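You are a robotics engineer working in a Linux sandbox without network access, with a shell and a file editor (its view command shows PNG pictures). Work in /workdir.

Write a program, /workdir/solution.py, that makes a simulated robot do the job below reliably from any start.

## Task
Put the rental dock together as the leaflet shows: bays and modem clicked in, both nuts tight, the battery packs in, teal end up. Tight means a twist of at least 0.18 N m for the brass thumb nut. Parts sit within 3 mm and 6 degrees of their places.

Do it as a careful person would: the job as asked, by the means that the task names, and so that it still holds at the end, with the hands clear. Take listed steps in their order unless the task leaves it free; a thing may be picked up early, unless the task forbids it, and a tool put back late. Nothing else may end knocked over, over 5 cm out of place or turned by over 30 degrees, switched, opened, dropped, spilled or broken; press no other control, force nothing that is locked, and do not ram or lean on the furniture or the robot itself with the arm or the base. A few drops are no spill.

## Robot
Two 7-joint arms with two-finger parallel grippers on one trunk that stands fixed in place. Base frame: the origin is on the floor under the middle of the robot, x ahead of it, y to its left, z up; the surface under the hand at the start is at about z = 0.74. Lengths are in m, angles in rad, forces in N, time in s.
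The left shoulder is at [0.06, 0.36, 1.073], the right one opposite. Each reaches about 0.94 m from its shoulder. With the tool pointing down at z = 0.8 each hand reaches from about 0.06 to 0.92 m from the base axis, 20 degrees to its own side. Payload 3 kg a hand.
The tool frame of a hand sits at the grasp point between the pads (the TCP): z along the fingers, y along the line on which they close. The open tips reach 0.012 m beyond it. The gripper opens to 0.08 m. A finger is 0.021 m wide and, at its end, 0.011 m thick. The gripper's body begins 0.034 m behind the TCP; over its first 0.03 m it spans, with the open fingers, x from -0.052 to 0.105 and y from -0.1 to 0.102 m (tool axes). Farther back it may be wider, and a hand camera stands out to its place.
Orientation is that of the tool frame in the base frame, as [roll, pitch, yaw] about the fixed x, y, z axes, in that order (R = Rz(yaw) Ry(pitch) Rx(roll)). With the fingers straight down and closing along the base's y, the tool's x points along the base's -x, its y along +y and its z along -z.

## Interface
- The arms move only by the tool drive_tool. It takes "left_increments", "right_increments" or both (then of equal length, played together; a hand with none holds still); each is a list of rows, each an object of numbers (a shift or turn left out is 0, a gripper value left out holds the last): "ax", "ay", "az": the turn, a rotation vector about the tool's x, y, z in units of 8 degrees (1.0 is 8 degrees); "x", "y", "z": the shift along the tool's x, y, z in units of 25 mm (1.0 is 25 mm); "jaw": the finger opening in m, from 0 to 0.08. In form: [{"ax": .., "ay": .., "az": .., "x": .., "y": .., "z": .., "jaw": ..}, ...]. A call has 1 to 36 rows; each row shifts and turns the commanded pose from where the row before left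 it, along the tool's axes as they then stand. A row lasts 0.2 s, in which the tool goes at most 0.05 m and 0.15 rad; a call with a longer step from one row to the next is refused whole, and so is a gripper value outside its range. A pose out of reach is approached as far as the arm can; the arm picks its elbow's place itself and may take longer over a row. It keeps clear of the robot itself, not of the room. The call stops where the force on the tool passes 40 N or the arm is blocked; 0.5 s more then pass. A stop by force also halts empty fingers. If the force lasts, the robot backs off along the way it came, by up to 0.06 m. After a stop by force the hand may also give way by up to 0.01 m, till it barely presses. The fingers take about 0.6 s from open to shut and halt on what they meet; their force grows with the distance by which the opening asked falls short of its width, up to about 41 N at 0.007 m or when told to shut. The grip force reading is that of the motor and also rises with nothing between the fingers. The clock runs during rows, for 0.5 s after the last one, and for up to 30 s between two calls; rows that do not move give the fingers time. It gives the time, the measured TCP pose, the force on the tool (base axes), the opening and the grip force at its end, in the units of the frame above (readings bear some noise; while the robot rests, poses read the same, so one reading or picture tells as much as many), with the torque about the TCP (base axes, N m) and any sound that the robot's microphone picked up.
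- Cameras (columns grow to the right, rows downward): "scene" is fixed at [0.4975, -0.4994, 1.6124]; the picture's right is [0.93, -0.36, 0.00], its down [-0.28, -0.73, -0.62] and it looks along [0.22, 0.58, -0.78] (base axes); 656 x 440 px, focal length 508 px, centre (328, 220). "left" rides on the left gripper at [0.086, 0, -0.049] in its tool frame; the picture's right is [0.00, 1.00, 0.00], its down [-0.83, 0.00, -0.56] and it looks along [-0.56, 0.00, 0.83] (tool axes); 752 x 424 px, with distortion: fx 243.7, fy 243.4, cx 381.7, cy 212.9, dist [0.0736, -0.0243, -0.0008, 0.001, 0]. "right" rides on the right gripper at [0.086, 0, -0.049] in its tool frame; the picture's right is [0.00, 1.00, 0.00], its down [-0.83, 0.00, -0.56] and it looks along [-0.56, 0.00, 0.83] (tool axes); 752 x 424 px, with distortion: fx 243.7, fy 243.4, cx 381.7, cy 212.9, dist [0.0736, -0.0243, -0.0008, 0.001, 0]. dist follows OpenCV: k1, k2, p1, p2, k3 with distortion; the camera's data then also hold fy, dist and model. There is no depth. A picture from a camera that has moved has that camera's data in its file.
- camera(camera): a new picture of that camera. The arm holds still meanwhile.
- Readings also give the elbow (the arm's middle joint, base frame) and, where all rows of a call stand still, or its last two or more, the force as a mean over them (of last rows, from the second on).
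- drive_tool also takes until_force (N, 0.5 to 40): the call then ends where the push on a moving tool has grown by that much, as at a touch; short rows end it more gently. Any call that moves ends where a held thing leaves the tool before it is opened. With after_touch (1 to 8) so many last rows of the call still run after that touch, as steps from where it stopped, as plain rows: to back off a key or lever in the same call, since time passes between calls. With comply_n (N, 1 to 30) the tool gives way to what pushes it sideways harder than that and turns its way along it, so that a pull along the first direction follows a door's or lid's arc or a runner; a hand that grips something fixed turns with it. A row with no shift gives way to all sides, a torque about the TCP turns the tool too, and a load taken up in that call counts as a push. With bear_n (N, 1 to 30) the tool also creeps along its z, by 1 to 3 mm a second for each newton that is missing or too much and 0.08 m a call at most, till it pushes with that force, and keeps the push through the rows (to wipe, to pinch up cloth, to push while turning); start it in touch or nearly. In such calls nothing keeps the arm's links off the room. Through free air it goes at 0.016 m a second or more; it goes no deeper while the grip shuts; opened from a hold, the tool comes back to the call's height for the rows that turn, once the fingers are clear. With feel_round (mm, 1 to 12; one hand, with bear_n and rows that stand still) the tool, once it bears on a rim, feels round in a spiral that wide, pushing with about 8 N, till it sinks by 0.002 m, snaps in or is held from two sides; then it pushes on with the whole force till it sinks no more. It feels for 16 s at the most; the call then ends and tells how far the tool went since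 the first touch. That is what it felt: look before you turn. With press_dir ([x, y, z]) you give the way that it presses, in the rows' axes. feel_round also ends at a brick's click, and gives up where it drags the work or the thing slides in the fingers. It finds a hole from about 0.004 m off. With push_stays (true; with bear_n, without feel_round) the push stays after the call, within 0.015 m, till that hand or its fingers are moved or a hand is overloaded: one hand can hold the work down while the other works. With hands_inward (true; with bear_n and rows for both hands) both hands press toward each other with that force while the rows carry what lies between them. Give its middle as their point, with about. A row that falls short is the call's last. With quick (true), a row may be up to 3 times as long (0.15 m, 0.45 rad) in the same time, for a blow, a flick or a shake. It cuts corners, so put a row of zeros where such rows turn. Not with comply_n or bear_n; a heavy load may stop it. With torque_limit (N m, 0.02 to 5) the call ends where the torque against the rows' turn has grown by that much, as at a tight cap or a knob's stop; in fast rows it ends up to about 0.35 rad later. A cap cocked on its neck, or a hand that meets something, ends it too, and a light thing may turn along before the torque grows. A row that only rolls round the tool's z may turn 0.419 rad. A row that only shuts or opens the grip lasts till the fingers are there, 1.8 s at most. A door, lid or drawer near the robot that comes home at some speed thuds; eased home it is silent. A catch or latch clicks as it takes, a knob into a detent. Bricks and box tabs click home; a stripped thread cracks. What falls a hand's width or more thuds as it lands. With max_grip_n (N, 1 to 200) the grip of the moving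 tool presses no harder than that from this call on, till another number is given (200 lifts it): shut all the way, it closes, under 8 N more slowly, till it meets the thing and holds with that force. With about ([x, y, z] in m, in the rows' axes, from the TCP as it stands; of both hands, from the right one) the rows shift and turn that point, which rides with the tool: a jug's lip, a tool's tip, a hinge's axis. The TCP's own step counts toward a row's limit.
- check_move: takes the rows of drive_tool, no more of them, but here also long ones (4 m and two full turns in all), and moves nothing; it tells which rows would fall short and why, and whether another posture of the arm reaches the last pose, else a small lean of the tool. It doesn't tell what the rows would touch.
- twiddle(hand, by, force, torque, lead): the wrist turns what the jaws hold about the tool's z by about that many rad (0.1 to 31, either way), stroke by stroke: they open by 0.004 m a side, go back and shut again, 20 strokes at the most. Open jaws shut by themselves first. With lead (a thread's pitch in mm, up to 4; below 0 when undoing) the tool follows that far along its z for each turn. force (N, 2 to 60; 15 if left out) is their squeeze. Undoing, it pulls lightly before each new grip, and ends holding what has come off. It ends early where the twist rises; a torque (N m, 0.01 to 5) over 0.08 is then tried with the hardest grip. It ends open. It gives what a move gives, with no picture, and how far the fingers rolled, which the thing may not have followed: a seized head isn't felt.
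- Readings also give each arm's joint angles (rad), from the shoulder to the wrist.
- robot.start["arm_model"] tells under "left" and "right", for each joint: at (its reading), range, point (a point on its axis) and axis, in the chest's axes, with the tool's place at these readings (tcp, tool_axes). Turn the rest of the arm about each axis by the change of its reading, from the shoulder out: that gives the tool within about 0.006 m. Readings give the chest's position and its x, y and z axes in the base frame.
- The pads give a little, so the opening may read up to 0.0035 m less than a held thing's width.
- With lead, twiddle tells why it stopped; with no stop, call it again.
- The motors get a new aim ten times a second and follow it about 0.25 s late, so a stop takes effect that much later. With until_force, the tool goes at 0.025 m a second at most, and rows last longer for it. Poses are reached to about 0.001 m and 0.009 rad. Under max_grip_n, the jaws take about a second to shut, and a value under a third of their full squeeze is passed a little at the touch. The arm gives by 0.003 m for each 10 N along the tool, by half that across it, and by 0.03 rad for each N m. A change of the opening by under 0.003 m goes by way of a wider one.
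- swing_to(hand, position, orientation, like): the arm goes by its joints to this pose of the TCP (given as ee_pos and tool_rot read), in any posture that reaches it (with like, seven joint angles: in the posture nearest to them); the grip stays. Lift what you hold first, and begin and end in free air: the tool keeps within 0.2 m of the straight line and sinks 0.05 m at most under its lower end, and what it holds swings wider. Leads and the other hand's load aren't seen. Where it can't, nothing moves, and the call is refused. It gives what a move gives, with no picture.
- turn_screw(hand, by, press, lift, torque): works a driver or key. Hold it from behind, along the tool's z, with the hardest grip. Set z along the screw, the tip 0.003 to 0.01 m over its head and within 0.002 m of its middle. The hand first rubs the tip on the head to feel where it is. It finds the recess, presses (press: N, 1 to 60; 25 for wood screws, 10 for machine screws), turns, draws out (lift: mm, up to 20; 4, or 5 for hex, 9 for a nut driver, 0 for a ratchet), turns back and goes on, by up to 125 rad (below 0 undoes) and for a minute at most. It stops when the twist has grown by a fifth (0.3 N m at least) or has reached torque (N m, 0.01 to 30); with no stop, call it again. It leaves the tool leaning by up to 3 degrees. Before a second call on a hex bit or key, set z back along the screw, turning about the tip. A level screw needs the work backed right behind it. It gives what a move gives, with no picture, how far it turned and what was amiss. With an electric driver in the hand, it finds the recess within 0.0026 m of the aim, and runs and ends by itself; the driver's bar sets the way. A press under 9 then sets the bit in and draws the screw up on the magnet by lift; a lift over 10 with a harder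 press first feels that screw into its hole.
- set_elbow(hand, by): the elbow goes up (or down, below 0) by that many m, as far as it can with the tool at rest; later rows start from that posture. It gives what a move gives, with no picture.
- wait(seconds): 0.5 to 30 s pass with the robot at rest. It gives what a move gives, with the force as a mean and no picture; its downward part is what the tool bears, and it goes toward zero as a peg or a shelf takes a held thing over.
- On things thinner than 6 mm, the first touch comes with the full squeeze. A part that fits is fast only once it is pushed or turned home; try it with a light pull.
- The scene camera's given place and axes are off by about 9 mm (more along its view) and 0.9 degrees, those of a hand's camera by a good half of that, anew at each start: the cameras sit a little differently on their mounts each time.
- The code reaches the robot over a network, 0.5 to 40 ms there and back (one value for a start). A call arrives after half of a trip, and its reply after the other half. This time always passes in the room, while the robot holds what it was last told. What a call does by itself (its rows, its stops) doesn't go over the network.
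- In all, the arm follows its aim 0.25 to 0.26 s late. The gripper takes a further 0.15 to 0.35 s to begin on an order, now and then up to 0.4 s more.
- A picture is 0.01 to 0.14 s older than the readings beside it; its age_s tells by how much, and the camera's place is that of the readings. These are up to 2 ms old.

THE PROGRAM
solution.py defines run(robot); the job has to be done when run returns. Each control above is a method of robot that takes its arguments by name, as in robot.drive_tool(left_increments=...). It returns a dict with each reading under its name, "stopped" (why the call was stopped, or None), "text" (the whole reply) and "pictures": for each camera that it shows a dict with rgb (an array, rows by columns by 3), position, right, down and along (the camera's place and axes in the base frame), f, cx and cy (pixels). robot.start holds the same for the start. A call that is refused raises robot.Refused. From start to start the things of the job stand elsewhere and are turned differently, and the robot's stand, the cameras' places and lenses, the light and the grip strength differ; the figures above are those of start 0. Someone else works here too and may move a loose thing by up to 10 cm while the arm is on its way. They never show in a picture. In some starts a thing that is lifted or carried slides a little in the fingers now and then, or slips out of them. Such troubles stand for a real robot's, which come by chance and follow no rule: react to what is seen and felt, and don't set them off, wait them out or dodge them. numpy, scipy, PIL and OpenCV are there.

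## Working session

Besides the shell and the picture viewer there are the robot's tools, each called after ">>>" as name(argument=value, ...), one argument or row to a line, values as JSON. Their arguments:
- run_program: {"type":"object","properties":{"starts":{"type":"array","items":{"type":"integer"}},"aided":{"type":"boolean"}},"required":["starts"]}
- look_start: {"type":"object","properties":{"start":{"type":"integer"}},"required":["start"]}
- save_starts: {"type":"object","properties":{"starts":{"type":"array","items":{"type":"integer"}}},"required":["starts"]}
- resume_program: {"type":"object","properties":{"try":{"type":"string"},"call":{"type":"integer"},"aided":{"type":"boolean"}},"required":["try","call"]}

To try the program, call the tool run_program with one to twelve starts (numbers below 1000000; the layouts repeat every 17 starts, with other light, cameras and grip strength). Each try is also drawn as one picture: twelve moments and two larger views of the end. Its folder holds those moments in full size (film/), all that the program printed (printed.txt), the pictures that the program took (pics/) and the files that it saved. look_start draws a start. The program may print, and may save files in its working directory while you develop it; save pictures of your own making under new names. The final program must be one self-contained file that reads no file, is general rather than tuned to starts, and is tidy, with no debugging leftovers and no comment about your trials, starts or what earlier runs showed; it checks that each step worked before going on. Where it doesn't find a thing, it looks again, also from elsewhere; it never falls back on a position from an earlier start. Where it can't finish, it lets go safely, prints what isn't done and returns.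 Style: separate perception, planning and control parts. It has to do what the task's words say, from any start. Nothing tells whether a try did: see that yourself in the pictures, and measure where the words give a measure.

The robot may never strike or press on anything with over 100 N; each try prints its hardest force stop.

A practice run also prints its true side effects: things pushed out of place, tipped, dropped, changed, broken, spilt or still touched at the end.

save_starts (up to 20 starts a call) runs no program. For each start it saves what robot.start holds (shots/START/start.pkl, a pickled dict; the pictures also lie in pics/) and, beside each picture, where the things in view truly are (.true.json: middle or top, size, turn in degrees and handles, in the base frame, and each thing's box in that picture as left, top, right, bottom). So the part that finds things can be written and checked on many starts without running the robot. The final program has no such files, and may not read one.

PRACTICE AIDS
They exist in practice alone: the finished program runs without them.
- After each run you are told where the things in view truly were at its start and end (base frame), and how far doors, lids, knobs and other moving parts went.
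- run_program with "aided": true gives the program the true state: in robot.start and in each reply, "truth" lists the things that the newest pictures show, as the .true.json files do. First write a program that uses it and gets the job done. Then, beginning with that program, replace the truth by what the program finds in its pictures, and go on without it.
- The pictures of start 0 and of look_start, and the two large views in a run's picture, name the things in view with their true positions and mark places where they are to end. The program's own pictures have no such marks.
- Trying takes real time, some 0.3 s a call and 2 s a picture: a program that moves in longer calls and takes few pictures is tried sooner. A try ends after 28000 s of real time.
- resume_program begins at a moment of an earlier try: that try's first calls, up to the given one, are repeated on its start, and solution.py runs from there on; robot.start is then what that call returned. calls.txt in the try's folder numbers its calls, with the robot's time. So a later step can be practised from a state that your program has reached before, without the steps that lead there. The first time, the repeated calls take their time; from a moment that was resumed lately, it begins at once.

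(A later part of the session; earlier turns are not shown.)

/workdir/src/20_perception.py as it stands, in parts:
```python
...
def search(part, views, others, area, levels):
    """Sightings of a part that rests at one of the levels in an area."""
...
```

```bash
cd /workdir && cut -c1-175 runs/023_start7/dev.txt | sed 's/  */ /g'
```

```text
 6 7 spot True err(4.0 0.9 -3.2) y-0 tilt0.4/0 5s
 85 91 calib True err(0.8 -0.2 0.2) y0 tilt0.0/0 (0.79 0.77)
 85 91 stock#0 15 views 108s missing []
 85 91 case (0.651 0.060 0.783) 0.77 err(0.8 -0.2 0.2) y0 tilt0.0/0
 85 91 cover (0.821 0.060 0.771) 0.84 err(0.9 -0.1 0.4) y0 tilt0.0/0
 85 91 bay (0.861 0.297 0.773) 0.87 err(0.9 -0.1 0.4) y-1 tilt0.0/0
 85 91 bay (0.774 0.364 0.773) 0.85 err(0.7 -0.0 0.4) y0 tilt0.0/0
 85 91 bay (0.616 0.252 0.773) 0.83 err(0.6 -0.3 0.4) y0 tilt0.0/0
 85 91 modem (0.838 0.219 0.764) 0.86 err(0.4 -0.2 0.9) y-0 tilt0.0/0
 85 91 nut (0.653 0.419 0.756) 0.83 err(0.6 -0.1 0.4) y0 tilt0.0/0
 85 91 nut (0.745 0.289 0.756) 0.83 err(0.8 -0.2 0.4) y0 tilt0.0/0
 85 91 == bay 1 state 0 real 175
 87 125 plan left direct from (0.774 0.364 0.773) w23 o31 lean 0.0/0.0 yaw -1.0/-3.1 cost 0.00 11s
 91 130 follow#1 bay ok 0.80/274 d (-0.4 -0.2 -0.0) (-0.0 0.0 -0.2) err(0.4 -0.2 0.4) y-0 tilt0.0/0
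 95 134 follow#2 bay ok 0.82/536 d (0.1 -0.0 -0.0) (-0.0 0.0 0.0) err(0.4 -0.2 0.4) y0 tilt0.0/0
 97 135 drive l until=4 (0.7725 0.3643 0.7991) F (-0.1 0.3 0.3) T0.02 w 0.0318 
 99 140 took 0.0221 34.3
 102 142 follow#3 bay held ok 0.67/213 d (0.9 -0.9 -0.8) (-0.1 0.5 0.1) err(0.5 -0.7 -0.2) y-0 tilt0.4/0
 105 149 follow#4 bay held ok 0.80/202 d (0.9 0.4 -0.5) (0.0 0.1 0.1) err(0.2 -0.0 0.2) y-0 tilt0.3/0
 105 149 follow#5 case ok 0.75/802 d (-0.3 0.1 -0.0) (0.0 -0.0 0.0) err(0.5 -0.1 0.2) y0 tilt0.0/0
 109 152 follow#6 bay held ok 0.77/198 d (0.0 -0.0 0.4) (-0.0 0.1 0.0) err(0.3 0.2 0.1) y0 tilt0.4/1
 109 152 follow#7 case ok 0.73/754 d (0.1 -0.1 0.0) (0.0 -0.0 0.0) err(0.6 -0.2 0.2) y0 tilt0.0/0
 114 155 drive l until=4 (0.6356 0.1045 0.8198) F (-0.7 0.1 -0.1) T-0.02 w 0.0221 row 7: touch
 115 157 drive l until=25 (0.6358 0.1046 0.8112) F (-4.1 2.1 10.0) T0.03 w 0.0221 heard: snap
 120 166 follow#8 case ok 0.78/1024 d (0.6 -0.2 -0.0) (-0.0 0.0 -0.1) err(1.2 -0.4 0.2) y0 tilt0.0/0
 120 166 follow#9 bay held ok 0.96/229 d (-0.1 0.0 0.0) (-0.0 -0.3 0.2) err(1.2 -0.4 0.4) y0 tilt0.2/0
 120 166 inspect (0.1 0.0)
 120 166 == bay 2 state 1 real 216
 121 166 plan left direct from (0.616 0.252 0.773) w23 o31 lean 0.0/0.0 yaw -1.5/0.0 cost 0.00 1s
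 125 173 follow#10 bay ok 0.84/275 d (-0.2 0.2 -0.0) (-0.0 0.0 0.1) err(0.5 -0.0 0.4) y0 tilt0.0/0
 129 176 follow#11 bay ok 0.87/537 d (-0.0 -0.0 -0.0) (-0.0 0.0 0.0) err(0.5 -0.1 0.4) y0 tilt0.0/0
 131 177 drive l until=4 (0.6155 0.2520 0.7970) F (-0.2 0.1 -0.3) T0.01 w 0.0312 
 133 182 took 0.0222 34.3
 136 184 follow#12 bay held ok 0.67/211 d (0.4 0.0 0.8) (-0.1 0.5 0.1) err(0.5 -0.0 0.0) y0 tilt0.4/0
 140 191 follow#13 bay held ok 0.68/208 d (0.4 -0.5 0.1) (0.2 0.1 -0.1) err(1.0 0.2 0.1) y0 tilt0.3/1
 140 191 follow#14 case ok 0.75/821 d (-0.1 -0.1 -0.0) (0.0 -0.0 0.0) err(1.1 -0.5 0.2) y0 tilt0.0/0
 143 194 follow#15 bay held ok 0.63/196 d (0.0 -0.1 -0.0) (0.1 0.1 0.0) err(1.3 -0.5 0.4) y-0 tilt0.2/1
 143 194 follow#16 case ok 0.76/710 d (0.0 0.0 0.0) (-0.0 0.0 -0.0) err(1.1 -0.5 0.2) y0 tilt0.0/0
 145 196 drive l until=4 (0.6365 0.0597 0.8161) F (0.8 0.0 -1.7) T0.00 w 0.0222 row 10: touch
 146 198 drive l until=25 (0.6364 0.0595 0.8089) F (-0.2 1.8 11.1) T-0.01 w 0.0222 heard: snap
 151 208 follow#17 case ok 0.78/1026 d (0.3 0.1 0.0) (0.0 -0.0 0.0) err(1.4 -0.3 0.2) y0 tilt0.0/0
 151 208 follow#18 bay held ok 0.83/229 d (-0.1 0.0 0.3) (-0.0 0.0 -0.1) err(0.9 -0.4 0.2) y-0 tilt0.3/0
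 151 208 inspect (0.3 -0.2)
 151 208 == bay 3 state 2 real 252
 152 208 plan left direct from (0.861 0.297 0.773) w70 o78 lean 0.1/0.1 yaw -0.7/-1.6 cost 0.50 1s
 156 213 follow#19 bay ok 0.75/304 d (-0.6 0.1 -0.0) (-0.0 -0.0 0.5) err(0.3 -0.1 0.4) y-0 tilt0.0/0
 161 218 follow#20 bay ok 0.73/557 d (-0.0 -0.1 -0.0) (-0.0 -0.0 -0.1) err(0.3 -0.2 0.4) y-0 tilt0.0/0
 163 219 drive l until=4 (0.8595 0.2973 0.7992) F (-0.1 0.5 0.2) T0.00 w 0.0784 
 165 224 took 0.07 33.8
 168 226 follow#21 bay held ok 0.59/224 d (0.7 -0.2 0.2) (-2.2 -0.2 -0.0) err(0.2 -0.6 0.3) y-0 tilt2.2/0
 172 233 follow#22 bay held ok 0.68/197 d (0.2 0.8 0.0) (0.5 -0.1 0.1) err(0.5 -0.5 0.2) y0 tilt0.6/2
 172 233 follow#23 case ok 0.81/593 d (-0.9 -0.0 -0.0) (0.0 -0.0 0.1) err(0.6 -0.3 0.2) y0 tilt0.0/0
 179 239 follow#24 bay held ok 0.77/185 d (0.2 0.0 0.2) (0.1 -0.1 0.0) err(0.4 -0.0 0.8) y0 tilt0.4/2
 179 239 follow#25 case ok 0.86/557 d (0.3 0.0 0.0) (-0.0 0.0 -0.1) err(0.8 -0.3 0.2) y0 tilt0.0/0
 184 243 drive l until=4 (0.6353 0.0140 0.8175) F (0.8 0.1 -1.4) T-0.02 w 0.07 row 10: touch
 185 245 drive l until=25 (0.6353 0.0139 0.8099) F (-3.4 2.8 10.6) T0.04 w 0.07 heard: snap
 190 254 follow#26 case ok 0.83/870 d (-0.2 -0.1 0.0) (0.0 -0.0 0.0) err(0.7 -0.4 0.2) y0 tilt0.0/0
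 190 254 follow#27 bay held ok 0.87/209 d (-0.0 -0.2 -0.1) (0.4 0.0 -0.1) err(0.8 -0.2 0.3) y-0 tilt0.5/1
 190 254 inspect (0.9 -0.1)
 190 254 == modem state 3 real 300
 191 254 plan left direct from (0.838 0.219 0.764) w30 o38 lean 0.1/0.1 yaw -3.3/0.0 cost 0.00 1s
 195 261 follow#28 modem ok 0.98/94 d (0.6 0.5 -0.0) (-0.0 -0.0 0.5) err(1.0 0.3 0.9) y0 tilt0.0/0
 199 265 follow#29 modem ok 0.80/204 d (-0.0 -0.1 -0.0) (-0.0 0.0 0.3) err(1.0 0.1 0.9) y1 tilt0.0/0
 202 267 drive l until=4 (0.8395 0.2200 0.7794) F (-0.6 0.1 0.3) T0.03 w 0.038 
 204 271 took 0.0292 34.4
 207 274 follow#30 modem held ok 0.85/78 d (-2.5 0.4 -1.7) (0.0 4.4 -0.0) err(-1.0 0.5 -2.0) y1 tilt4.9/0
 210 282 follow#31 modem held ok 0.82/74 d (0.8 -0.0 1.3) (0.0 -9.6 -0.0) err(1.8 -0.1 -0.6) y-0 tilt9.4/5
 210 282 follow#32 case ok 0.83/949 d (0.3 -0.2 0.0) (-0.0 0.0 -0.0) err(0.9 -0.6 0.2) y0 tilt0.0/0
 214 285 follow#33 modem held ok 0.78/74 d (0.2 -0.1 0.0) (0.0 -0.2 -0.0) err(1.3 0.2 -0.0) y0 tilt0.5/4
 214 285 follow#34 case ok 0.80/761 d (-0.0 -0.1 0.0) (-0.0 0.0 -0.0) err(0.9 -0.8 0.2) y-0 tilt0.0/0
 219 288 drive l until=4 (0.6941 0.1290 0.7979) F (2.8 0.0 0.5) T0.00 w 0.0292 row 10: touch
 220 291 drive l until=25 (0.6949 0.1292 0.7907) F (-3.8 2.6 17.7) T-0.01 w 0.0292 heard: snap
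 225 301 follow#35 case ok 0.86/1099 d (0.0 0.7 -0.0) (0.0 -0.0 0.2) err(0.9 -0.1 0.2) y0 tilt0.0/0
 225 301 follow#36 modem held ok 0.95/94 d (0.2 -0.0 -0.4) (-0.1 0.7 -0.1) err(1.4 0.0 -0.7) y0 tilt0.5/3
 225 301 inspect (1.8 -1.6)
 225 301 == cover state 4 real 337
 226 301 plan left direct from (0.821 0.060 0.771) w71 o79 lean 0.4/0.4 yaw 0.0/0.0 cost 0.00 1s
 231 308 follow#37 cover ok 0.83/277 d (-0.2 -0.2 -0.0) (-0.0 -0.0 0.0) err(0.7 -0.3 0.4) y0 tilt0.0/0
 235 311 follow#38 cover ok 0.73/582 d (-0.1 0.0 -0.0) (-0.0 0.0 -0.0) err(0.6 -0.2 0.4) y0 tilt0.0/0
 239 314 drive l until=4 (0.8670 0.0596 0.7817) F (0.2 -0.4 0.2) T0.01 w 0.0787 
 241 319 took 0.0713 33.9
 245 322 follow#39 cover held ok 0.69/268 d (-1.2 -0.3 0.8) (-0.2 0.2 0.2) err(0.0 -0.2 1.0) y0 tilt0.0/0
 248 326 follow#40 cover held ok 0.72/268 d (0.1 0.0 -0.4) (0.0 -0.3 -0.1) err(-0.0 -0.4 0.4) y0 tilt0.3/0
 248 326 follow#41 case ok 0.76/368 d (0.3 0.1 -0.0) (-0.0 0.0 -0.1) err(1.2 -0.1 0.2) y0 tilt0.0/0
 254 331 follow#42 cover held ok 0.68/268 d (-0.5 0.0 -0.0) (0.0 0.1 -0.0) err(-1.1 -0.3 0.8) y0 tilt0.5/0
 254 331 follow#43 case ok 0.60/420 d (-0.1 0.1 0.0) (-0.0 0.0 -0.0) err(1.1 0.0 0.2) y0 tilt0.0/0
 258 334 drive l until=4 (0.6981 0.0610 0.8411) F (-2.3 1.1 0.8) T-0.31 w 0.0713 row 7: touch
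 259 336 FEEL ["left joints allow a turn about the tool's z of: [4.887, -2.094]", 'the left tool went since the first touch: [0.0007, -0.001, -0.0023]']
 259 336 drive l bear_=8 feel_=4 (0.6991 0.0596 0.8149) F (-2.9 -0.9 9.0) T0.09 w 0.0713 
 264 360 follow#44 case ok 0.45/730 d (0.6 -0.2 -0.0) (0.0 -0.0 0.9) err(0.7 -0.2 0.2) y0 tilt0.0/0
 264 360 follow#45 cover held ok 0.77/184 d (-0.0 0.5 2.2) (0.3 -0.0 -0.5) err(1.3 -0.8 -0.2) y-0 tilt0.3/0
 264 360 inspect (0.8 -0.6)
 264 360 == nut 1 state 5 real 410
 265 360 plan left direct from (0.653 0.419 0.756) w26 o34 lean 0.0/0.0 yaw -1.5/-1.8 cost 0.00 2s
 270 369 follow#46 nut ok 0.85/123 d (0.0 0.1 -0.0) (0.0 0.0 0.0) err(0.7 0.0 0.4) y0 tilt0.0/0
 273 372 follow#47 nut ok 0.83/239 d (-0.2 -0.1 -0.0) (0.0 0.0 0.0) err(0.5 -0.1 0.4) y0 tilt0.0/0
 275 373 drive l until=4 (0.6522 0.4186 0.7642) F (-0.9 0.4 -0.2) T0.02 w 0.0334 
 277 378 took 0.0245 33.7
 280 380 follow#48 nut held ok 0.89/80 d (0.1 1.9 1.9) (1.2 0.3 -0.0) err(0.3 1.4 1.2) y0 tilt1.2/0
 283 385 follow#49 nut held ok 0.90/79 d (-0.2 -0.8 -0.3) (-0.3 -0.1 -0.0) err(0.6 0.5 0.4) y0 tilt0.2/1
 283 385 follow#50 case ok 0.86/341 d (-0.2 0.4 0.0) (-0.0 0.0 -0.0) err(0.5 0.2 0.2) y0 tilt0.0/0
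 288 389 follow#51 nut held ok 0.93/81 d (-0.2 -1.0 -0.9) (-0.5 -0.1 -0.0) err(0.8 -0.5 0.0) y0 tilt0.3/1
 288 389 follow#52 case ok 0.74/356 d (-0.1 -0.7 0.0) (-0.0 0.0 -0.2) err(0.4 -0.5 0.2) y-0 tilt0.0/0
 293 392 drive l until=4 (0.6344 0.1546 0.8237) F (-1.0 0.6 0.1) T-0.01 w 0.024 row 16: touch
 299 402 follow#53 case ok 0.86/692 d (0.2 0.0 0.0) (0.0 -0.0 0.0) err(0.6 -0.5 0.2) y-0 tilt0.0/0
 299 402 follow#54 nut held ok 0.95/118 d (0.1 -0.3 -0.5) (0.6 -0.2 -0.0) err(0.9 -0.8 0.3) y0 tilt0.3/0
 299 402 inspect (0.3 6.9)
 304 409 follow#55 case ok 0.77/1073 d (0.6 -0.0 -0.0) (0.0 -0.0 0.0) err(1.2 -0.5 0.2) y-0 tilt0.0/0
 309 412 drive l until=5 (0.6365 0.1550 0.8233) F (-0.4 -0.5 -0.1) T0.02 w 0.0343 
 309 414 screw left 17 lean 0.0 h 6.9
 343 565 drive l torqu=0.1 (0.6348 0.1533 0.8166) F (0.6 -2.1 0.3) T0.05 w 0.0229 row 16: the torque grew by the amount asked
 348 576 drive l torqu=0.1 (0.6357 0.1545 0.8172) F (-1.1 -1.2 0.2) T0.19 w 0.0235 row 2: the torque grew by the amount asked
 349 577 twist 0.35
 353 581 follow#56 case ok 0.80/1122 d (0.1 -0.3 -0.0) (-0.0 0.0 -0.1) err(1.3 -0.8 0.2) y-0 tilt0.0/0
 353 581 follow#57 nut held ok 0.91/103 d (0.3 0.2 -0.4) (-0.3 0.6 0.0) err(1.3 0.2 -0.1) y0 tilt0.6/0
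 353 581 inspect (0.5 -0.4)
 353 581 == nut 2 state 6 real 630
 354 581 plan left direct from (0.745 0.289 0.756) w26 o34 lean 0.0/0.0 yaw -2.3/-2.1 cost 0.00 0s
 358 588 follow#58 nut ok 0.93/123 d (0.0 0.3 -0.0) (0.0 -0.0 -0.0) err(0.8 0.1 0.4) y0 tilt0.0/0
 362 591 follow#59 nut ok 0.95/239 d (-0.0 -0.1 -0.0) (0.0 -0.0 -0.0) err(0.8 -0.0 0.4) y0 tilt0.0/0
 364 592 drive l until=4 (0.7445 0.2887 0.7658) F (0.3 0.1 0.2) T0.00 w 0.0345 
 366 597 took 0.0249 33.8
 369 599 follow#60 nut held ok 0.92/83 d (1.6 1.4 0.3) (1.2 -0.7 -0.0) err(1.0 1.2 1.3) y0 tilt1.3/0
 372 604 follow#61 nut held ok 0.88/84 d (-0.2 -0.5 -0.3) (-0.0 0.0 -0.0) err(1.0 0.9 1.1) y0 tilt0.3/1
 372 604 follow#62 case ok 0.69/629 d (-1.0 0.6 -0.0) (0.0 -0.0 0.0) err(0.3 -0.2 0.2) y-0 tilt0.0/0
 377 608 follow#63 nut held ok 0.89/85 d (-0.3 -1.0 -0.6) (-0.4 0.2 -0.0) err(0.3 0.6 0.7) y0 tilt0.4/1
 377 608 follow#64 case ok 0.57/609 d (0.4 -0.2 0.0) (-0.0 0.0 -0.2) err(0.7 -0.4 0.2) y-0 tilt0.0/0
 382 612 drive l until=4 (0.6372 -0.0355 0.8251) F (-0.3 0.3 0.6) T-0.03 w 0.0249 row 16: touch
 387 621 follow#65 case ok 0.69/741 d (-0.6 -0.1 -0.0) (0.0 -0.0 0.1) err(0.2 -0.4 0.2) y-0 tilt0.0/0
 387 621 follow#66 nut held ok 0.92/119 d (0.1 -0.3 -0.4) (0.5 -0.3 0.0) err(0.5 0.3 0.7) y0 tilt0.7/0
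 387 621 inspect (0.2 7.3)
 393 633 follow#67 case ok 0.81/625 d (0.5 -0.1 0.0) (-0.0 0.0 -0.2) err(0.6 -0.5 0.2) y-0 tilt0.0/0
 398 636 drive r until=5 (0.6367 -0.0352 0.8217) F (0.8 -0.1 0.6) T0.01 w 0.034 
 398 639 screw right 13 lean 0.3 h 7.3
 444 810 drive r torqu=0.1 (0.6379 -0.0339 0.8147) F (-0.2 -0.1 -0.6) T-0.04 w 0.0234 row 11: the torque grew by the amount asked
 452 822 drive r torqu=0.1 (0.6373 -0.0343 0.8172) F (3.6 2.2 -0.4) T-0.01 w 0.0231 row 9: the torque grew by the amount asked
 458 828 twist 0.43
 462 832 follow#68 case ok 0.82/445 d (0.4 0.9 0.0) (-0.0 0.0 -0.3) err(0.1 0.4 0.2) y0 tilt0.0/0
 462 832 follow#69 nut held ok 0.77/106 d (0.3 -0.3 -0.7) (0.1 0.8 0.0) err(0.9 -0.1 -0.3) y0 tilt0.8/0
 462 832 inspect (0.5 -0.7)
 462 832 == sign state 7 real 859
 463 832 plan right direct from (0.816 -0.200 0.804) w56 o64 lean 0.0/0.0 yaw 3.1/3.1 cost 0.00 1s
 468 840 follow#70 sign ok 0.80/97 d (0.2 -0.2 -0.0) (0.0 -0.0 0.5) err(1.3 -0.2 0.5) y1 tilt0.0/0
 473 845 follow#71 sign ok 0.72/193 d (0.2 0.1 -0.0) (-0.0 0.0 -0.0) err(1.5 -0.0 0.5) y1 tilt0.0/0
 476 847 drive r until=4 (0.8162 -0.2007 0.8559) F (0.9 0.6 -0.6) T0.00 w 0.0644 
 478 852 took 0.0552 33.6
 482 855 follow#72 sign held ok 0.43/119 d (0.7 -0.0 -1.6) (-0.0 -2.4 -0.0) err(1.6 0.6 -0.1) y0 tilt2.4/0
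 486 861 follow#73 sign held ok 0.84/118 d (-1.4 -0.4 -0.0) (-0.2 2.3 0.1) err(0.2 -0.7 -0.2) y0 tilt2.4/2
 486 861 follow#74 case ok 0.87/730 d (0.3 -0.8 -0.0) (-0.0 0.0 -0.1) err(0.3 -0.4 0.2) y0 tilt0.0/0
 490 865 follow#75 sign held ok 0.86/118 d (0.1 0.0 0.3) (0.1 0.2 0.0) err(0.3 -0.0 -0.2) y0 tilt0.1/0
 490 865 follow#76 case ok 0.87/699 d (0.1 0.1 -0.0) (0.0 -0.0 0.0) err(0.5 -0.3 0.2) y0 tilt0.0/0
 494 867 drive r until=4 (0.7015 0.0591 0.9081) F (-0.3 -0.3 0.3) T0.02 w 0.0552 row 26: touch
 500 880 follow#77 case ok 0.80/803 d (-0.1 0.2 -0.0) (0.0 -0.0 0.0) err(0.4 -0.1 0.2) y0 tilt0.0/0
 500 880 follow#78 sign held ok 0.97/104 d (-4.3 0.1 -0.5) (-0.1 -3.6 -0.3) err(-0.4 0.2 -0.8) y-0 tilt3.7/4
 500 880 inspect (8.1 -0.7)
 500 880 == pack 1 state 8 real 895
 501 880 plan right direct from (0.626 -0.120 0.808) w62 o70 lean 0.1/0.1 yaw 1.6/1.6 cost 0.00 1s
 505 886 follow#79 pack ok 0.77/184 d (-0.0 0.7 -0.0) (0.0 -0.0 0.8) err(0.9 0.5 0.4) y1 tilt0.0/0
 508 889 follow#80 pack ok 0.76/365 d (0.3 -0.2 -0.0) (0.0 -0.0 0.7) err(1.2 0.3 0.4) y2 tilt0.0/0
 510 890 drive r until=4 (0.6253 -0.1205 0.8641) F (-0.6 0.9 0.7) T0.01 w 0.0703 
 512 895 took 0.0615 33.8
 515 897 follow#81 pack held ok 0.72/233 d (0.5 2.5 -1.8) (-1.9 -0.5 -0.7) err(0.5 1.3 -1.9) y1 tilt2.2/0
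 519 902 follow#82 pack held ok 0.68/232 d (0.2 -0.4 1.6) (1.7 -0.0 -0.1) err(0.7 -0.0 0.1) y1 tilt1.9/2
 519 902 follow#83 case ok 0.76/859 d (0.2 -0.2 -0.0) (0.0 -0.0 0.1) err(0.6 -0.3 0.2) y0 tilt0.0/0
 523 907 follow#84 pack held ok 0.64/232 d (0.0 0.3 1.1) (0.9 0.1 -0.2) err(0.6 0.9 0.9) y0 tilt1.2/1
 523 907 follow#85 case ok 0.74/868 d (-0.1 0.3 -0.0) (-0.0 0.0 -0.2) err(0.5 0.0 0.2) y0 tilt0.0/0
 528 911 drive r until=4 (0.6372 0.1036 0.8915) F (-0.7 1.4 -1.3) T0.05 w 0.0615 
 529 919 drive r until=4 (0.6367 0.1032 0.8845) F (-1.3 1.0 0.6) T0.01 w 0.0615 row 11: touch
 534 926 follow#86 case ok 0.75/984 d (0.4 -0.0 -0.0) (-0.0 0.0 -0.3) err(0.9 0.0 0.2) y-0 tilt0.0/0
 534 926 follow#87 pack held ok 0.83/169 d (0.1 -0.5 -0.8) (1.2 -0.0 0.5) err(0.9 0.3 0.6) y-0 tilt1.6/0
 534 926 inspect (2.5 0.2)
 534 926 == pack 2 state 9 real 943
 535 926 plan right direct from (0.626 -0.175 0.808) w15 o23 lean 0.0/0.0 yaw 3.1/3.1 cost 0.10 1s
 539 934 follow#88 pack ok 0.56/118 d (-0.1 -0.2 -0.0) (-0.0 0.0 -0.2) err(0.9 -0.4 0.4) y-0 tilt0.0/0
 543 938 follow#89 pack ok 0.59/239 d (0.1 0.0 -0.0) (-0.0 0.0 -0.0) err(1.0 -0.4 0.4) y-0 tilt0.0/0
 546 940 drive r until=4 (0.6258 -0.1747 0.8648) F (0.4 -0.1 0.4) T-0.01 w 0.023 
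 548 945 took 0.0147 33.6
 551 947 follow#90 pack held ok 0.75/110 d (-3.0 -0.2 1.6) (-0.1 3.1 -0.1) err(-2.5 0.3 2.2) y-0 tilt3.0/0
 554 951 follow#91 pack held ok 0.82/90 d (1.8 -0.2 -3.7) (-0.0 -3.0 -0.1) err(-0.5 0.3 -1.4) y-0 tilt3.0/3
 554 951 follow#92 case ok 0.76/980 d (0.0 0.0 -0.0) (0.0 -0.0 0.3) err(0.9 0.1 0.2) y0 tilt0.0/0
 558 954 follow#93 pack held ok 0.73/74 d (0.1 -0.0 0.4) (0.0 -0.2 0.0) err(-0.6 -0.3 -1.1) y0 tilt0.3/0
 558 954 follow#94 case ok 0.70/935 d (-0.1 -0.2 0.0) (-0.0 0.0 -0.0) err(0.7 -0.2 0.2) y0 tilt0.0/0
 563 958 drive r until=4 (0.6400 0.0594 0.9069) F (-1.2 -0.2 -2.3) T0.00 w 0.0147 row 26: touch
 564 964 FEEL ["right joints allow a turn about the tool's z of: [4.887, -1.571]", 'the right tool went since the first touch: [-0.003, -0.0033, -0.0006]']
 564 964 drive r bear_=8 feel_=4 (0.6369 0.0570 0.8846) F (-0.3 -0.3 6.1) T-0.01 w 0.0147 
 569 988 follow#95 case ok 0.78/925 d (-0.4 0.2 -0.0) (-0.0 0.0 -0.0) err(1.3 -0.0 0.2) y0 tilt0.0/0
 569 988 follow#96 pack held ok 0.94/67 d (0.7 0.2 -0.1) (-0.1 0.6 0.2) err(0.5 -0.7 -1.2) y0 tilt0.2/1
 569 988 inspect (3.2 -1.4)
 569 988 == pack 3 state 10 real 1005
 570 988 plan right direct from (0.626 -0.230 0.808) w62 o70 lean 0.1/0.1 yaw 1.6/1.6 cost 0.00 1s
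 574 995 follow#97 pack ok 0.78/183 d (0.1 0.7 -0.0) (0.0 -0.0 0.3) err(1.2 0.5 0.5) y0 tilt0.0/0
 577 998 follow#98 pack ok 0.72/401 d (-0.1 -0.0 -0.0) (-0.0 0.0 -0.0) err(1.1 0.5 0.5) y0 tilt0.0/0
 580 999 drive r until=4 (0.6254 -0.2307 0.8651) F (-1.2 0.9 0.3) T-0.01 w 0.0697 
 582 1004 took 0.0615 34.2
 585 1007 follow#99 pack held ok 0.69/232 d (0.7 0.6 -0.6) (-0.1 -0.8 -1.1) err(0.1 0.5 0.1) y-1 tilt0.6/0
 588 1012 follow#100 pack held ok 0.69/232 d (-0.2 0.3 -0.4) (-0.8 0.1 0.0) err(0.2 1.1 0.5) y-1 tilt0.5/0
 588 1012 follow#101 case ok 0.69/498 d (0.1 -0.4 0.0) (-0.0 0.0 -0.3) err(1.4 -0.4 0.2) y-0 tilt0.0/0
 593 1016 follow#102 pack held ok 0.67/232 d (0.0 0.3 -0.1) (-0.1 -0.0 0.1) err(-0.0 1.3 -0.2) y-1 tilt0.2/1
 593 1016 follow#103 case ok 0.72/485 d (-0.1 0.4 0.0) (0.0 -0.0 0.1) err(1.3 0.0 0.2) y-0 tilt0.0/0
 598 1020 drive r until=4 (0.6366 0.0127 0.8945) F (-0.7 0.2 -1.0) T-0.02 w 0.0615 
 599 1028 drive r until=4 (0.6375 0.0134 0.8852) F (0.0 0.0 0.0) T-0.04 w 0.0615 row 12: touch
 605 1037 follow#104 case ok 0.66/964 d (0.2 -0.3 0.0) (-0.0 0.0 -0.1) err(1.5 -0.3 0.2) y-0 tilt0.0/0
 605 1037 follow#105 pack held ok 0.70/206 d (0.6 0.5 -0.4) (0.8 -0.4 1.0) err(1.0 1.2 -0.2) y-0 tilt0.7/0
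 605 1037 inspect (1.4 -0.5)
 606 1043 end real 1052
```

View /workdir/runs/023_start7/film.png

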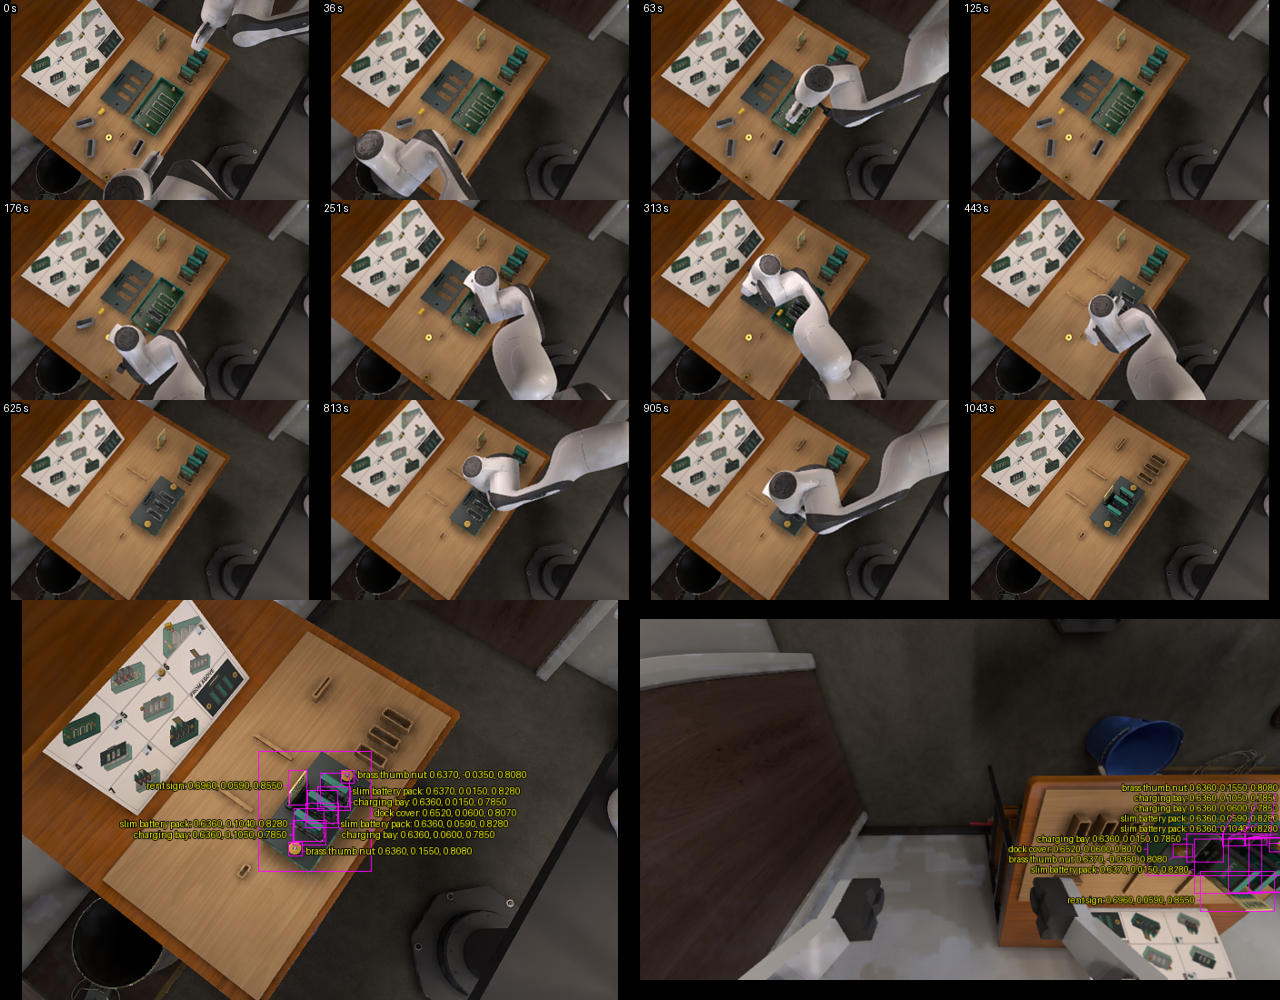

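```bash
cd /workdir && cat > dev/brief.py <<'EOF'
# brief.py RUN [from to] : condensed log
import sys,re
L=open(f'/workdir/runs/{sys.argv[1]}/dev.txt').read().splitlines()
a,b=(int(sys.argv[2]),int(sys.argv[3])) if len(sys.argv)>2 else (0,10**9); full=len(sys.argv)>2
for l in L:
    l=re.sub(' +',' ',l).strip()
    try: n=int(l.split()[0])
    except: print(l); continue
    if not a<=n<=b: continue
    if not full:
        if 'follow#' in l:
            sh=float(re.search(r' (\d\.\d\d)/',l)[1]); e=re.search(r'err\(([^)]*)\)',l); d=re.search(r' d \(([^)]*)\)',l)
            em=max(abs(float(x)) for x in e[1].split()) if e else 0; dm=max(abs(float(x)) for x in d[1].split())
            if sh>0.52 and em<2.6 and dm<4 and 'LOST' not in l: continue
        elif re.search(r'drive . (until|bear|torq)',l) and 'heard' not in l or 'heard: snap' in l or ' took ' in l or ' screw ' in l or ' spot ' in l or ' plan ' in l and 'direct' in l or ' == ' in l: continue
        elif re.match(r'\d+ \d+ (case|cover|bay|nut|modem|pack|sign) \(',l):
            e=re.search(r'err\(([^)]*)\)',l)
            if e and max(abs(float(x)) for x in e[1].split())<2 and float(l.split(') ')[1].split()[0])>0.65 and 'tilt0.0' in l: continue
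        l=re.sub(r'FEEL .*touch: ','FEEL ',l)
    print(l[:170])
EOF
python dev/brief.py 023_start3 85 400; python dev/brief.py 023_start1; python dev/brief.py 023_start10
```

```text
86 92 calib True err(-1.2 -0.2 0.3) y0 tilt0.0/0 (0.80 0.80)
86 92 stock#0 15 views 106s missing []
86 92 case (0.649 -0.040 0.783) 0.78 err(-1.2 -0.2 0.3) y0 tilt0.0/0
86 92 cover (0.819 -0.040 0.771) 0.88 err(-1.2 -0.2 0.5) y-0 tilt0.0/0
86 92 bay (0.881 0.176 0.773) 0.88 err(-1.5 -0.4 0.5) y0 tilt0.0/0
86 92 bay (0.776 0.254 0.773) 0.87 err(-1.3 -0.4 0.5) y-0 tilt0.0/0
86 92 bay (0.544 0.022 0.773) 0.85 err(-1.1 -0.2 0.5) y0 tilt0.0/0
86 92 nut (0.530 0.136 0.757) 0.85 err(-1.0 -0.4 0.5) y0 tilt0.0/0
86 92 nut (0.607 0.335 0.756) 0.56 err(-2.5 0.6 0.2) y0 tilt23.1/0
86 92 modem (0.696 0.339 0.764) 0.50 err(-1.4 0.2 1.0) y-1 tilt0.0/0
86 92 == bay 1 state 0 real 175
87 92 plan right direct from (0.544 0.022 0.773) w23 o31 lean 0.0/0.0 yaw 1.5/0.0 cost 0.00 10s
91 128 follow#1 bay ok 0.78/275 d (-0.0 -0.7 -0.0) (-0.0 -0.0 -0.1) err(-1.1 -0.9 0.5) y-0 tilt0.0/0
94 131 follow#2 bay ok 0.78/543 d (0.1 0.0 -0.0) (-0.0 -0.0 -0.2) err(-1.0 -0.9 0.5) y-0 tilt0.0/0
96 132 drive r until=4 (0.5443 0.0202 0.7981) F (0.2 -0.1 -0.4) T0.02 w 0.0313
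98 136 took 0.0221 39.2
101 139 follow#3 bay held ok 0.69/203 d (-1.0 1.6 -1.2) (0.4 -0.7 0.6) err(-1.0 -0.6 0.2) y1 tilt0.9/0
102 139 drive r (0.6269 0.0047 0.8679) F (0.0 0.5 0.3) T-0.02 w 0.0 row 16: the held thing left the tool
102 143 TROUBLE in insert the bay slipped out of the fingers
104 146 hunt [0.62806627 0.00569941 0.84166515]
118 165 follow#4 case ok 0.65/2839 d (0.2 -0.2 -0.0) (-0.0 -0.0 0.0) err(-1.0 -0.4 0.3) y0 tilt0.0/0
118 165 follow#5 nut ok 0.44/117 d (-0.6 -1.1 -0.0) (0.4 -0.3 -0.0) err(-3.0 -0.4 0.2) y0 tilt23.1/0
118 165 stock#6 3 views 5s missing ['bay']
118 165 case (0.649 -0.040 0.783) 0.65 err(-1.0 -0.4 0.3) y0 tilt0.0/0
152 205 follow#7 case ok 0.66/7028 d (-0.1 0.1 -0.0) (-0.0 -0.0 0.0) err(-1.1 -0.4 0.3) y0 tilt0.0/0
152 205 follow#8 modem ok 0.43/357 d (-0.4 -0.5 -0.0) (-0.0 0.0 -1.0) err(-1.7 -0.3 1.0) y-2 tilt0.0/0
152 205 stock#9 10 views 12s missing ['bay']
152 205 case (0.649 -0.040 0.783) 0.66 err(-1.1 -0.4 0.3) y0 tilt0.0/0
179 254 follow#10 case ok 0.67/11755 d (-0.1 0.0 -0.0) (0.0 0.0 -0.0) err(-1.2 -0.4 0.3) y0 tilt0.0/0
179 254 stock#11 16 views 16s missing []
179 254 case (0.649 -0.040 0.783) 0.70 err(-1.2 -0.4 0.3) y0 tilt0.0/0
179 254 bay (0.649 0.024 0.770) 0.42 err(12.9 18.6 -14.0) y-34 tilt177.2/90
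179 254 == bay 1 state 1 real 300
181 278 plan left direct from (0.776 0.254 0.773) w23 o31 lean 0.0/0.0 yaw -0.4/-3.1 cost 0.00 8s
186 284 follow#12 bay ok 0.86/273 d (-0.2 0.1 -0.0) (0.0 0.0 -0.1) err(-1.5 -0.3 0.5) y-0 tilt0.0/0
186 284 follow#13 modem LOST 0.25/32 d (0.0 0.0 0.0) (0.0 0.0 0.0) err(-1.7 -0.3 1.0) y-2 tilt0.0/0
186 284 follow#14 bay ok 0.66/35 d (-9.5 1.5 0.0) (-0.3 0.5 -12.3) err(3.4 20.0 -14.0) y-22 tilt177.2/90
186 284 TROUBLE in pick something has changed round the bay
188 288 hunt [0.77570889 0.2536019 0.74845447]
202 304 follow#15 case ok 0.75/821 d (0.1 -0.1 -0.0) (0.0 0.0 -0.0) err(-1.1 -0.5 0.3) y0 tilt0.0/0
202 304 stock#16 3 views 2s missing []
202 304 case (0.649 -0.040 0.783) 0.75 err(-1.1 -0.5 0.3) y0 tilt0.0/0
202 304 modem (0.696 0.339 0.764) 0.65 err(-1.4 0.1 1.0) y-0 tilt0.0/0
202 304 == bay 1 state 2 real 326
203 304 plan left direct from (0.776 0.254 0.773) w23 o31 lean 0.0/0.0 yaw -0.4/-3.1 cost 0.00 1s
208 314 follow#17 bay ok 0.88/275 d (0.1 0.1 -0.0) (-0.0 0.0 0.1) err(-1.4 -0.2 0.5) y-0 tilt0.0/0
208 314 follow#18 modem LOST 0.24/37 d (0.0 0.0 0.0) (0.0 0.0 0.0) err(-1.4 0.1 1.0) y-0 tilt0.0/0
208 314 TROUBLE in pick something has changed round the bay
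210 317 hunt [0.77550974 0.25371236 0.74845447]
223 331 follow#19 case ok 0.75/816 d (0.2 0.1 -0.0) (0.0 0.0 -0.0) err(-0.9 -0.4 0.3) y0 tilt0.0/0
223 331 stock#20 3 views 2s missing []
223 331 case (0.649 -0.040 0.783) 0.75 err(-0.9 -0.4 0.3) y0 tilt0.0/0
223 331 modem (0.695 0.339 0.762) 0.69 err(-1.5 0.3 -0.6) y0 tilt2.0/0
223 331 == bay 1 state 3 real 343
224 331 plan left direct from (0.776 0.254 0.773) w23 o31 lean 0.0/0.0 yaw -0.4/-3.1 cost 0.00 1s
228 340 follow#21 bay ok 0.88/275 d (0.2 0.1 -0.0) (0.0 0.0 -0.1) err(-1.2 -0.1 0.5) y-0 tilt0.0/0
228 340 follow#22 modem LOST 0.27/30 d (0.0 0.0 0.0) (0.0 0.0 0.0) err(-1.5 0.3 -0.6) y0 tilt2.0/0
228 340 TROUBLE in pick something has changed round the bay
230 343 hunt [0.77559481 0.25377805 0.74845446]
244 359 follow#23 case ok 0.75/820 d (-0.2 -0.1 -0.0) (-0.0 -0.0 0.0) err(-1.1 -0.5 0.3) y0 tilt0.0/0
244 359 stock#24 3 views 2s missing []
244 359 case (0.649 -0.040 0.783) 0.75 err(-1.1 -0.5 0.3) y0 tilt0.0/0
244 359 modem (0.696 0.339 0.764) 0.65 err(-1.3 0.1 1.0) y0 tilt0.0/0
244 359 == bay 1 state 4 real 359
245 359 plan left direct from (0.776 0.254 0.773) w23 o31 lean 0.0/0.0 yaw -0.4/-3.1 cost 0.00 1s
249 368 follow#25 bay ok 0.89/275 d (-0.3 -0.0 -0.0) (-0.0 0.0 0.0) err(-1.5 -0.2 0.5) y-0 tilt0.0/0
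253 372 follow#26 bay ok 0.88/531 d (0.3 -0.2 -0.0) (-0.0 0.0 0.0) err(-1.2 -0.3 0.5) y-0 tilt0.0/0
255 373 drive l until=4 (0.7765 0.2531 0.7985) F (0.6 0.0 0.0) T0.00 w 0.0314
257 377 took 0.0221 39.6
260 380 follow#27 bay held ok 0.64/211 d (-0.5 -0.3 0.2) (0.1 1.1 0.0) err(-0.5 -0.2 0.1) y-0 tilt0.8/0
263 388 follow#28 bay held ok 0.62/208 d (-4.3 0.0 -1.9) (-0.0 0.5 0.4) err(-3.5 1.1 -1.5) y1 tilt0.9/1
263 388 follow#29 case ok 0.66/780 d (0.0 0.3 0.0) (-0.0 -0.0 0.1) err(-1.1 -0.1 0.3) y0 tilt0.0/0
264 390 TROUBLE in insert the left arm did not get where it was sent (None)
266 400 TROUBLE in set_down the left arm did not get where it was sent (None)
270 405 follow#30 bay held ok 0.76/206 d (-1.4 -3.3 -1.9) (-0.4 -1.2 0.3) err(-1.1 -0.5 0.5) y1 tilt1.3/2
272 406 drive l until=3 (0.6092 0.1988 0.8071) F (0.7 0.0 0.1) T-0.05 w 0.0221
273 408 drive l until=2 (0.6093 0.1987 0.8019) F (-0.1 -0.1 -0.3) T-0.01 w 0.0221 row 12: touch
278 418 hunt None
311 455 follow#31 case ok 0.70/3809 d (-0.1 -0.2 -0.0) (0.0 0.0 -0.0) err(-1.2 -0.4 0.3) y0 tilt0.0/0
311 455 follow#32 nut ok 0.50/484 d (1.1 0.7 -0.0) (0.4 -0.3 -0.0) err(-1.9 0.3 0.2) y0 tilt23.1/0
311 455 follow#33 bay LOST 0.22/495 d (0.0 0.0 0.0) (0.0 0.0 0.0) err(1.4 22.0 -14.0) y-23 tilt177.2/90
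311 455 follow#34 modem ok 0.46/362 d (-0.2 -0.6 0.0) (-0.0 0.0 -1.9) err(-1.6 -0.5 1.0) y-2 tilt0.0/0
311 455 stock#35 7 views 16s missing ['bay']
311 455 case (0.649 -0.040 0.783) 0.66 err(-1.2 -0.4 0.3) y0 tilt0.0/0
337 504 follow#36 case ok 0.68/8885 d (-0.0 0.1 0.0) (0.0 0.0 -0.0) err(-1.2 -0.3 0.3) y0 tilt0.0/0
337 504 stock#37 13 views 14s missing []
337 504 case (0.649 -0.040 0.783) 0.71 err(-1.2 -0.3 0.3) y0 tilt0.0/0
337 504 bay (0.651 0.022 0.769) 0.39 err(13.1 19.4 -14.8) y-36 tilt175.9/90
337 504 == bay 1 state 5 real 475
338 504 plan right direct from (0.609 0.199 0.773) w23 o31 lean 0.0/0.0 yaw 1.6/0.0 cost 0.00 6s
342 527 follow#38 bay ok 0.77/274 d (-0.6 -0.0 -0.0) (0.0 -0.0 -0.4) err(-0.9 -0.6 0.3) y1 tilt0.2/0
345 530 follow#39 bay ok 0.77/542 d (0.2 0.0 0.0) (0.0 -0.0 -0.5) err(-0.7 -0.6 0.3) y0 tilt0.2/0
347 531 drive r until=4 (0.6079 0.2000 0.7975) F (0.5 -1.1 0.7) T0.02 w 0.0319
349 536 took 0.0222 39.7
352 538 follow#40 bay held ok 0.73/195 d (-1.2 0.3 0.6) (-0.2 0.5 0.5) err(-1.0 -0.8 -0.3) y1 tilt0.8/0
355 544 follow#41 bay held ok 0.48/198 d (2.0 -0.4 -4.6) (-0.2 -2.3 -0.1) err(2.1 1.6 -4.6) y0 tilt2.1/1
355 544 follow#42 case ok 0.65/682 d (0.1 -0.1 -0.0) (0.0 0.0 -0.1) err(-1.1 -0.4 0.3) y-0 tilt0.0/0
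356 547 TROUBLE in insert the right arm did not get where it was sent (None)
357 550 TROUBLE in set_down the right arm did not get where it was sent (None)
360 554 follow#43 bay held ok 0.66/214 d (-2.8 -0.7 4.2) (0.9 1.7 -0.3) err(-1.4 0.6 0.3) y0 tilt2.1/2
362 556 drive r until=3 (0.6290 0.1990 0.8025) F (0.0 -0.7 -0.9) T0.00 w 0.0222
363 558 drive r until=2 (0.6291 0.1993 0.7979) F (-0.2 -0.2 0.4) T0.00 w 0.0222 row 13: touch
369 573 end real 517
83 88 calib True err(0.7 -0.3 0.1) y0 tilt0.1/0 (0.80 0.78)
83 88 stock#0 15 views 108s missing []
83 88 case (0.651 -0.040 0.783) 0.78 err(0.7 -0.3 0.1) y0 tilt0.1/0
83 88 cover (0.801 -0.127 0.771) 0.84 err(1.0 -0.5 -0.3) y-0 tilt4.7/5
116 162 inspect (0.5 -0.2)
147 204 inspect (0.1 -0.5)
179 244 inspect (1.0 -0.1)
208 282 inspect (1.8 -2.0)
244 335 inspect (1.5 -0.6)
265 369 follow#49 nut held ok 0.77/91 d (1.2 -0.2 -0.5) (0.1 0.2 -0.0) err(3.3 -0.3 0.5) y0 tilt0.1/1
268 372 follow#51 nut held ok 0.78/90 d (0.3 0.0 0.4) (0.1 0.2 0.0) err(3.5 -0.9 0.8) y0 tilt0.2/1
274 377 FEEL [0.0019, 0.0006, -0.0115]', 'stopped in row 2 (left hand): it sank and bears again, or is held from two sides; the commanded pose is now the measured one']
279 385 inspect (1.7 8.2)
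327 553 twist 0.37
331 557 inspect (0.4 -1.0)
354 579 follow#63 nut held ok 0.87/83 d (0.4 0.3 0.5) (0.0 -0.0 -0.0) err(1.6 2.6 1.6) y0 tilt0.4/1
360 584 FEEL [0.0015, 0.003, -0.0115]', 'stopped in row 2 (left hand): it sank and bears again, or is held from two sides; the commanded pose is now the measured one']
365 594 inspect (1.4 8.9)
450 815 twist 0.38
454 818 inspect (0.3 -0.3)
470 840 follow#72 sign held ok 0.44/120 d (-0.7 0.3 -1.6) (0.2 -1.7 -0.1) err(0.2 -0.4 -1.1) y1 tilt1.8/0
486 861 inspect (2.0 -0.2)
520 907 inspect (2.7 0.0)
526 914 follow#88 pack ok 0.49/121 d (0.3 0.3 0.0) (-0.0 0.0 -1.1) err(1.2 -0.0 0.5) y-1 tilt0.1/0
532 920 follow#89 pack ok 0.50/240 d (-0.2 -0.2 -0.0) (0.0 -0.0 1.0) err(1.0 -0.2 0.5) y-0 tilt0.1/0
559 956 inspect (1.0 -0.3)
593 1004 inspect (2.4 -0.8)
594 1009 end real 1026
89 94 calib True err(-0.5 -0.2 -0.1) y0 tilt0.0/0 (0.79 0.80)
89 94 stock#0 15 views 104s missing []
123 166 inspect (0.4 -0.1)
162 217 inspect (0.1 -0.1)
195 262 inspect (0.3 -0.1)
200 269 follow#29 cover ok 0.50/34 d (1.0 -0.5 0.0) (0.0 0.0 0.1) err(0.6 -0.7 0.1) y0 tilt0.0/0
231 308 inspect (2.2 -1.5)
263 347 inspect (0.3 0.0)
293 382 FEEL [0.0007, 0.0004, -0.0103]', 'stopped in row 2 (left hand): it sank and bears again, or is held from two sides; the commanded pose is now the measured one']
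298 390 inspect (1.1 8.3)
348 564 twist 0.52
352 568 inspect (0.2 -0.7)
371 587 follow#61 nut held ok 0.65/80 d (4.0 -0.7 -1.4) (1.7 6.9 -0.0) err(5.5 -1.7 -1.8) y0 tilt6.9/0
374 594 follow#62 nut held ok 0.74/57 d (0.3 1.1 -0.0) (0.1 0.5 -0.0) err(-0.9 -4.0 -1.5) y0 tilt0.6/7
377 596 follow#64 nut held ok 0.72/80 d (-0.1 -0.4 -0.3) (-0.0 -0.2 -0.0) err(-1.3 -4.3 -1.1) y0 tilt0.3/7
383 602 FEEL [-0.0009, -0.0018, -0.0085]', 'stopped in row 2 (left hand): it sank and bears again, or is held from two sides; the commanded pose is now the measured one']
389 612 follow#67 nut held ok 0.70/125 d (0.5 0.5 -0.9) (-0.6 -0.9 -0.0) err(-1.3 -3.0 -0.6) y0 tilt0.5/0
389 612 inspect (2.6 6.3)
448 751 REFUSED drive_tool row 2 steps farther than a row can; nothing moved
450 755 hunt None
482 788 stock#70 7 views 0s missing []
511 870 REFUSED drive_tool row 2 steps farther than a row can; nothing moved
513 873 hunt None
544 905 stock#73 7 views 0s missing []
559 923 twist 0.38
563 927 inspect (0.2 0.1)
570 941 follow#77 sign ok 0.45/97 d (0.3 0.5 -0.0) (0.0 -0.0 0.1) err(0.0 0.4 0.3) y0 tilt0.0/0
574 946 follow#79 sign ok 0.43/193 d (0.2 -0.3 -0.0) (0.0 -0.0 0.5) err(0.3 0.1 0.3) y1 tilt0.0/0
582 956 follow#80 sign held ok 0.42/118 d (0.5 0.1 -0.4) (0.0 -2.2 -0.1) err(-0.7 -0.3 -0.9) y1 tilt2.0/0
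602 981 inspect (7.8 -0.9)
638 1031 inspect (1.2 -0.0)
656 1052 follow#99 pack held ok 0.71/106 d (-4.8 1.1 1.4) (0.8 1.9 -0.1) err(-5.6 1.2 1.7) y-1 tilt1.9/0
659 1061 follow#100 pack held ok 0.76/92 d (-4.2 0.1 -2.0) (-0.1 0.2 0.1) err(1.2 -0.9 -0.3) y-1 tilt0.3/2
671 1072 FEEL [-0.0037, 0.0003, -0.0007]']
676 1098 inspect (3.1 -1.5)
708 1142 inspect (1.2 -0.0)
709 1149 end real 1135
```

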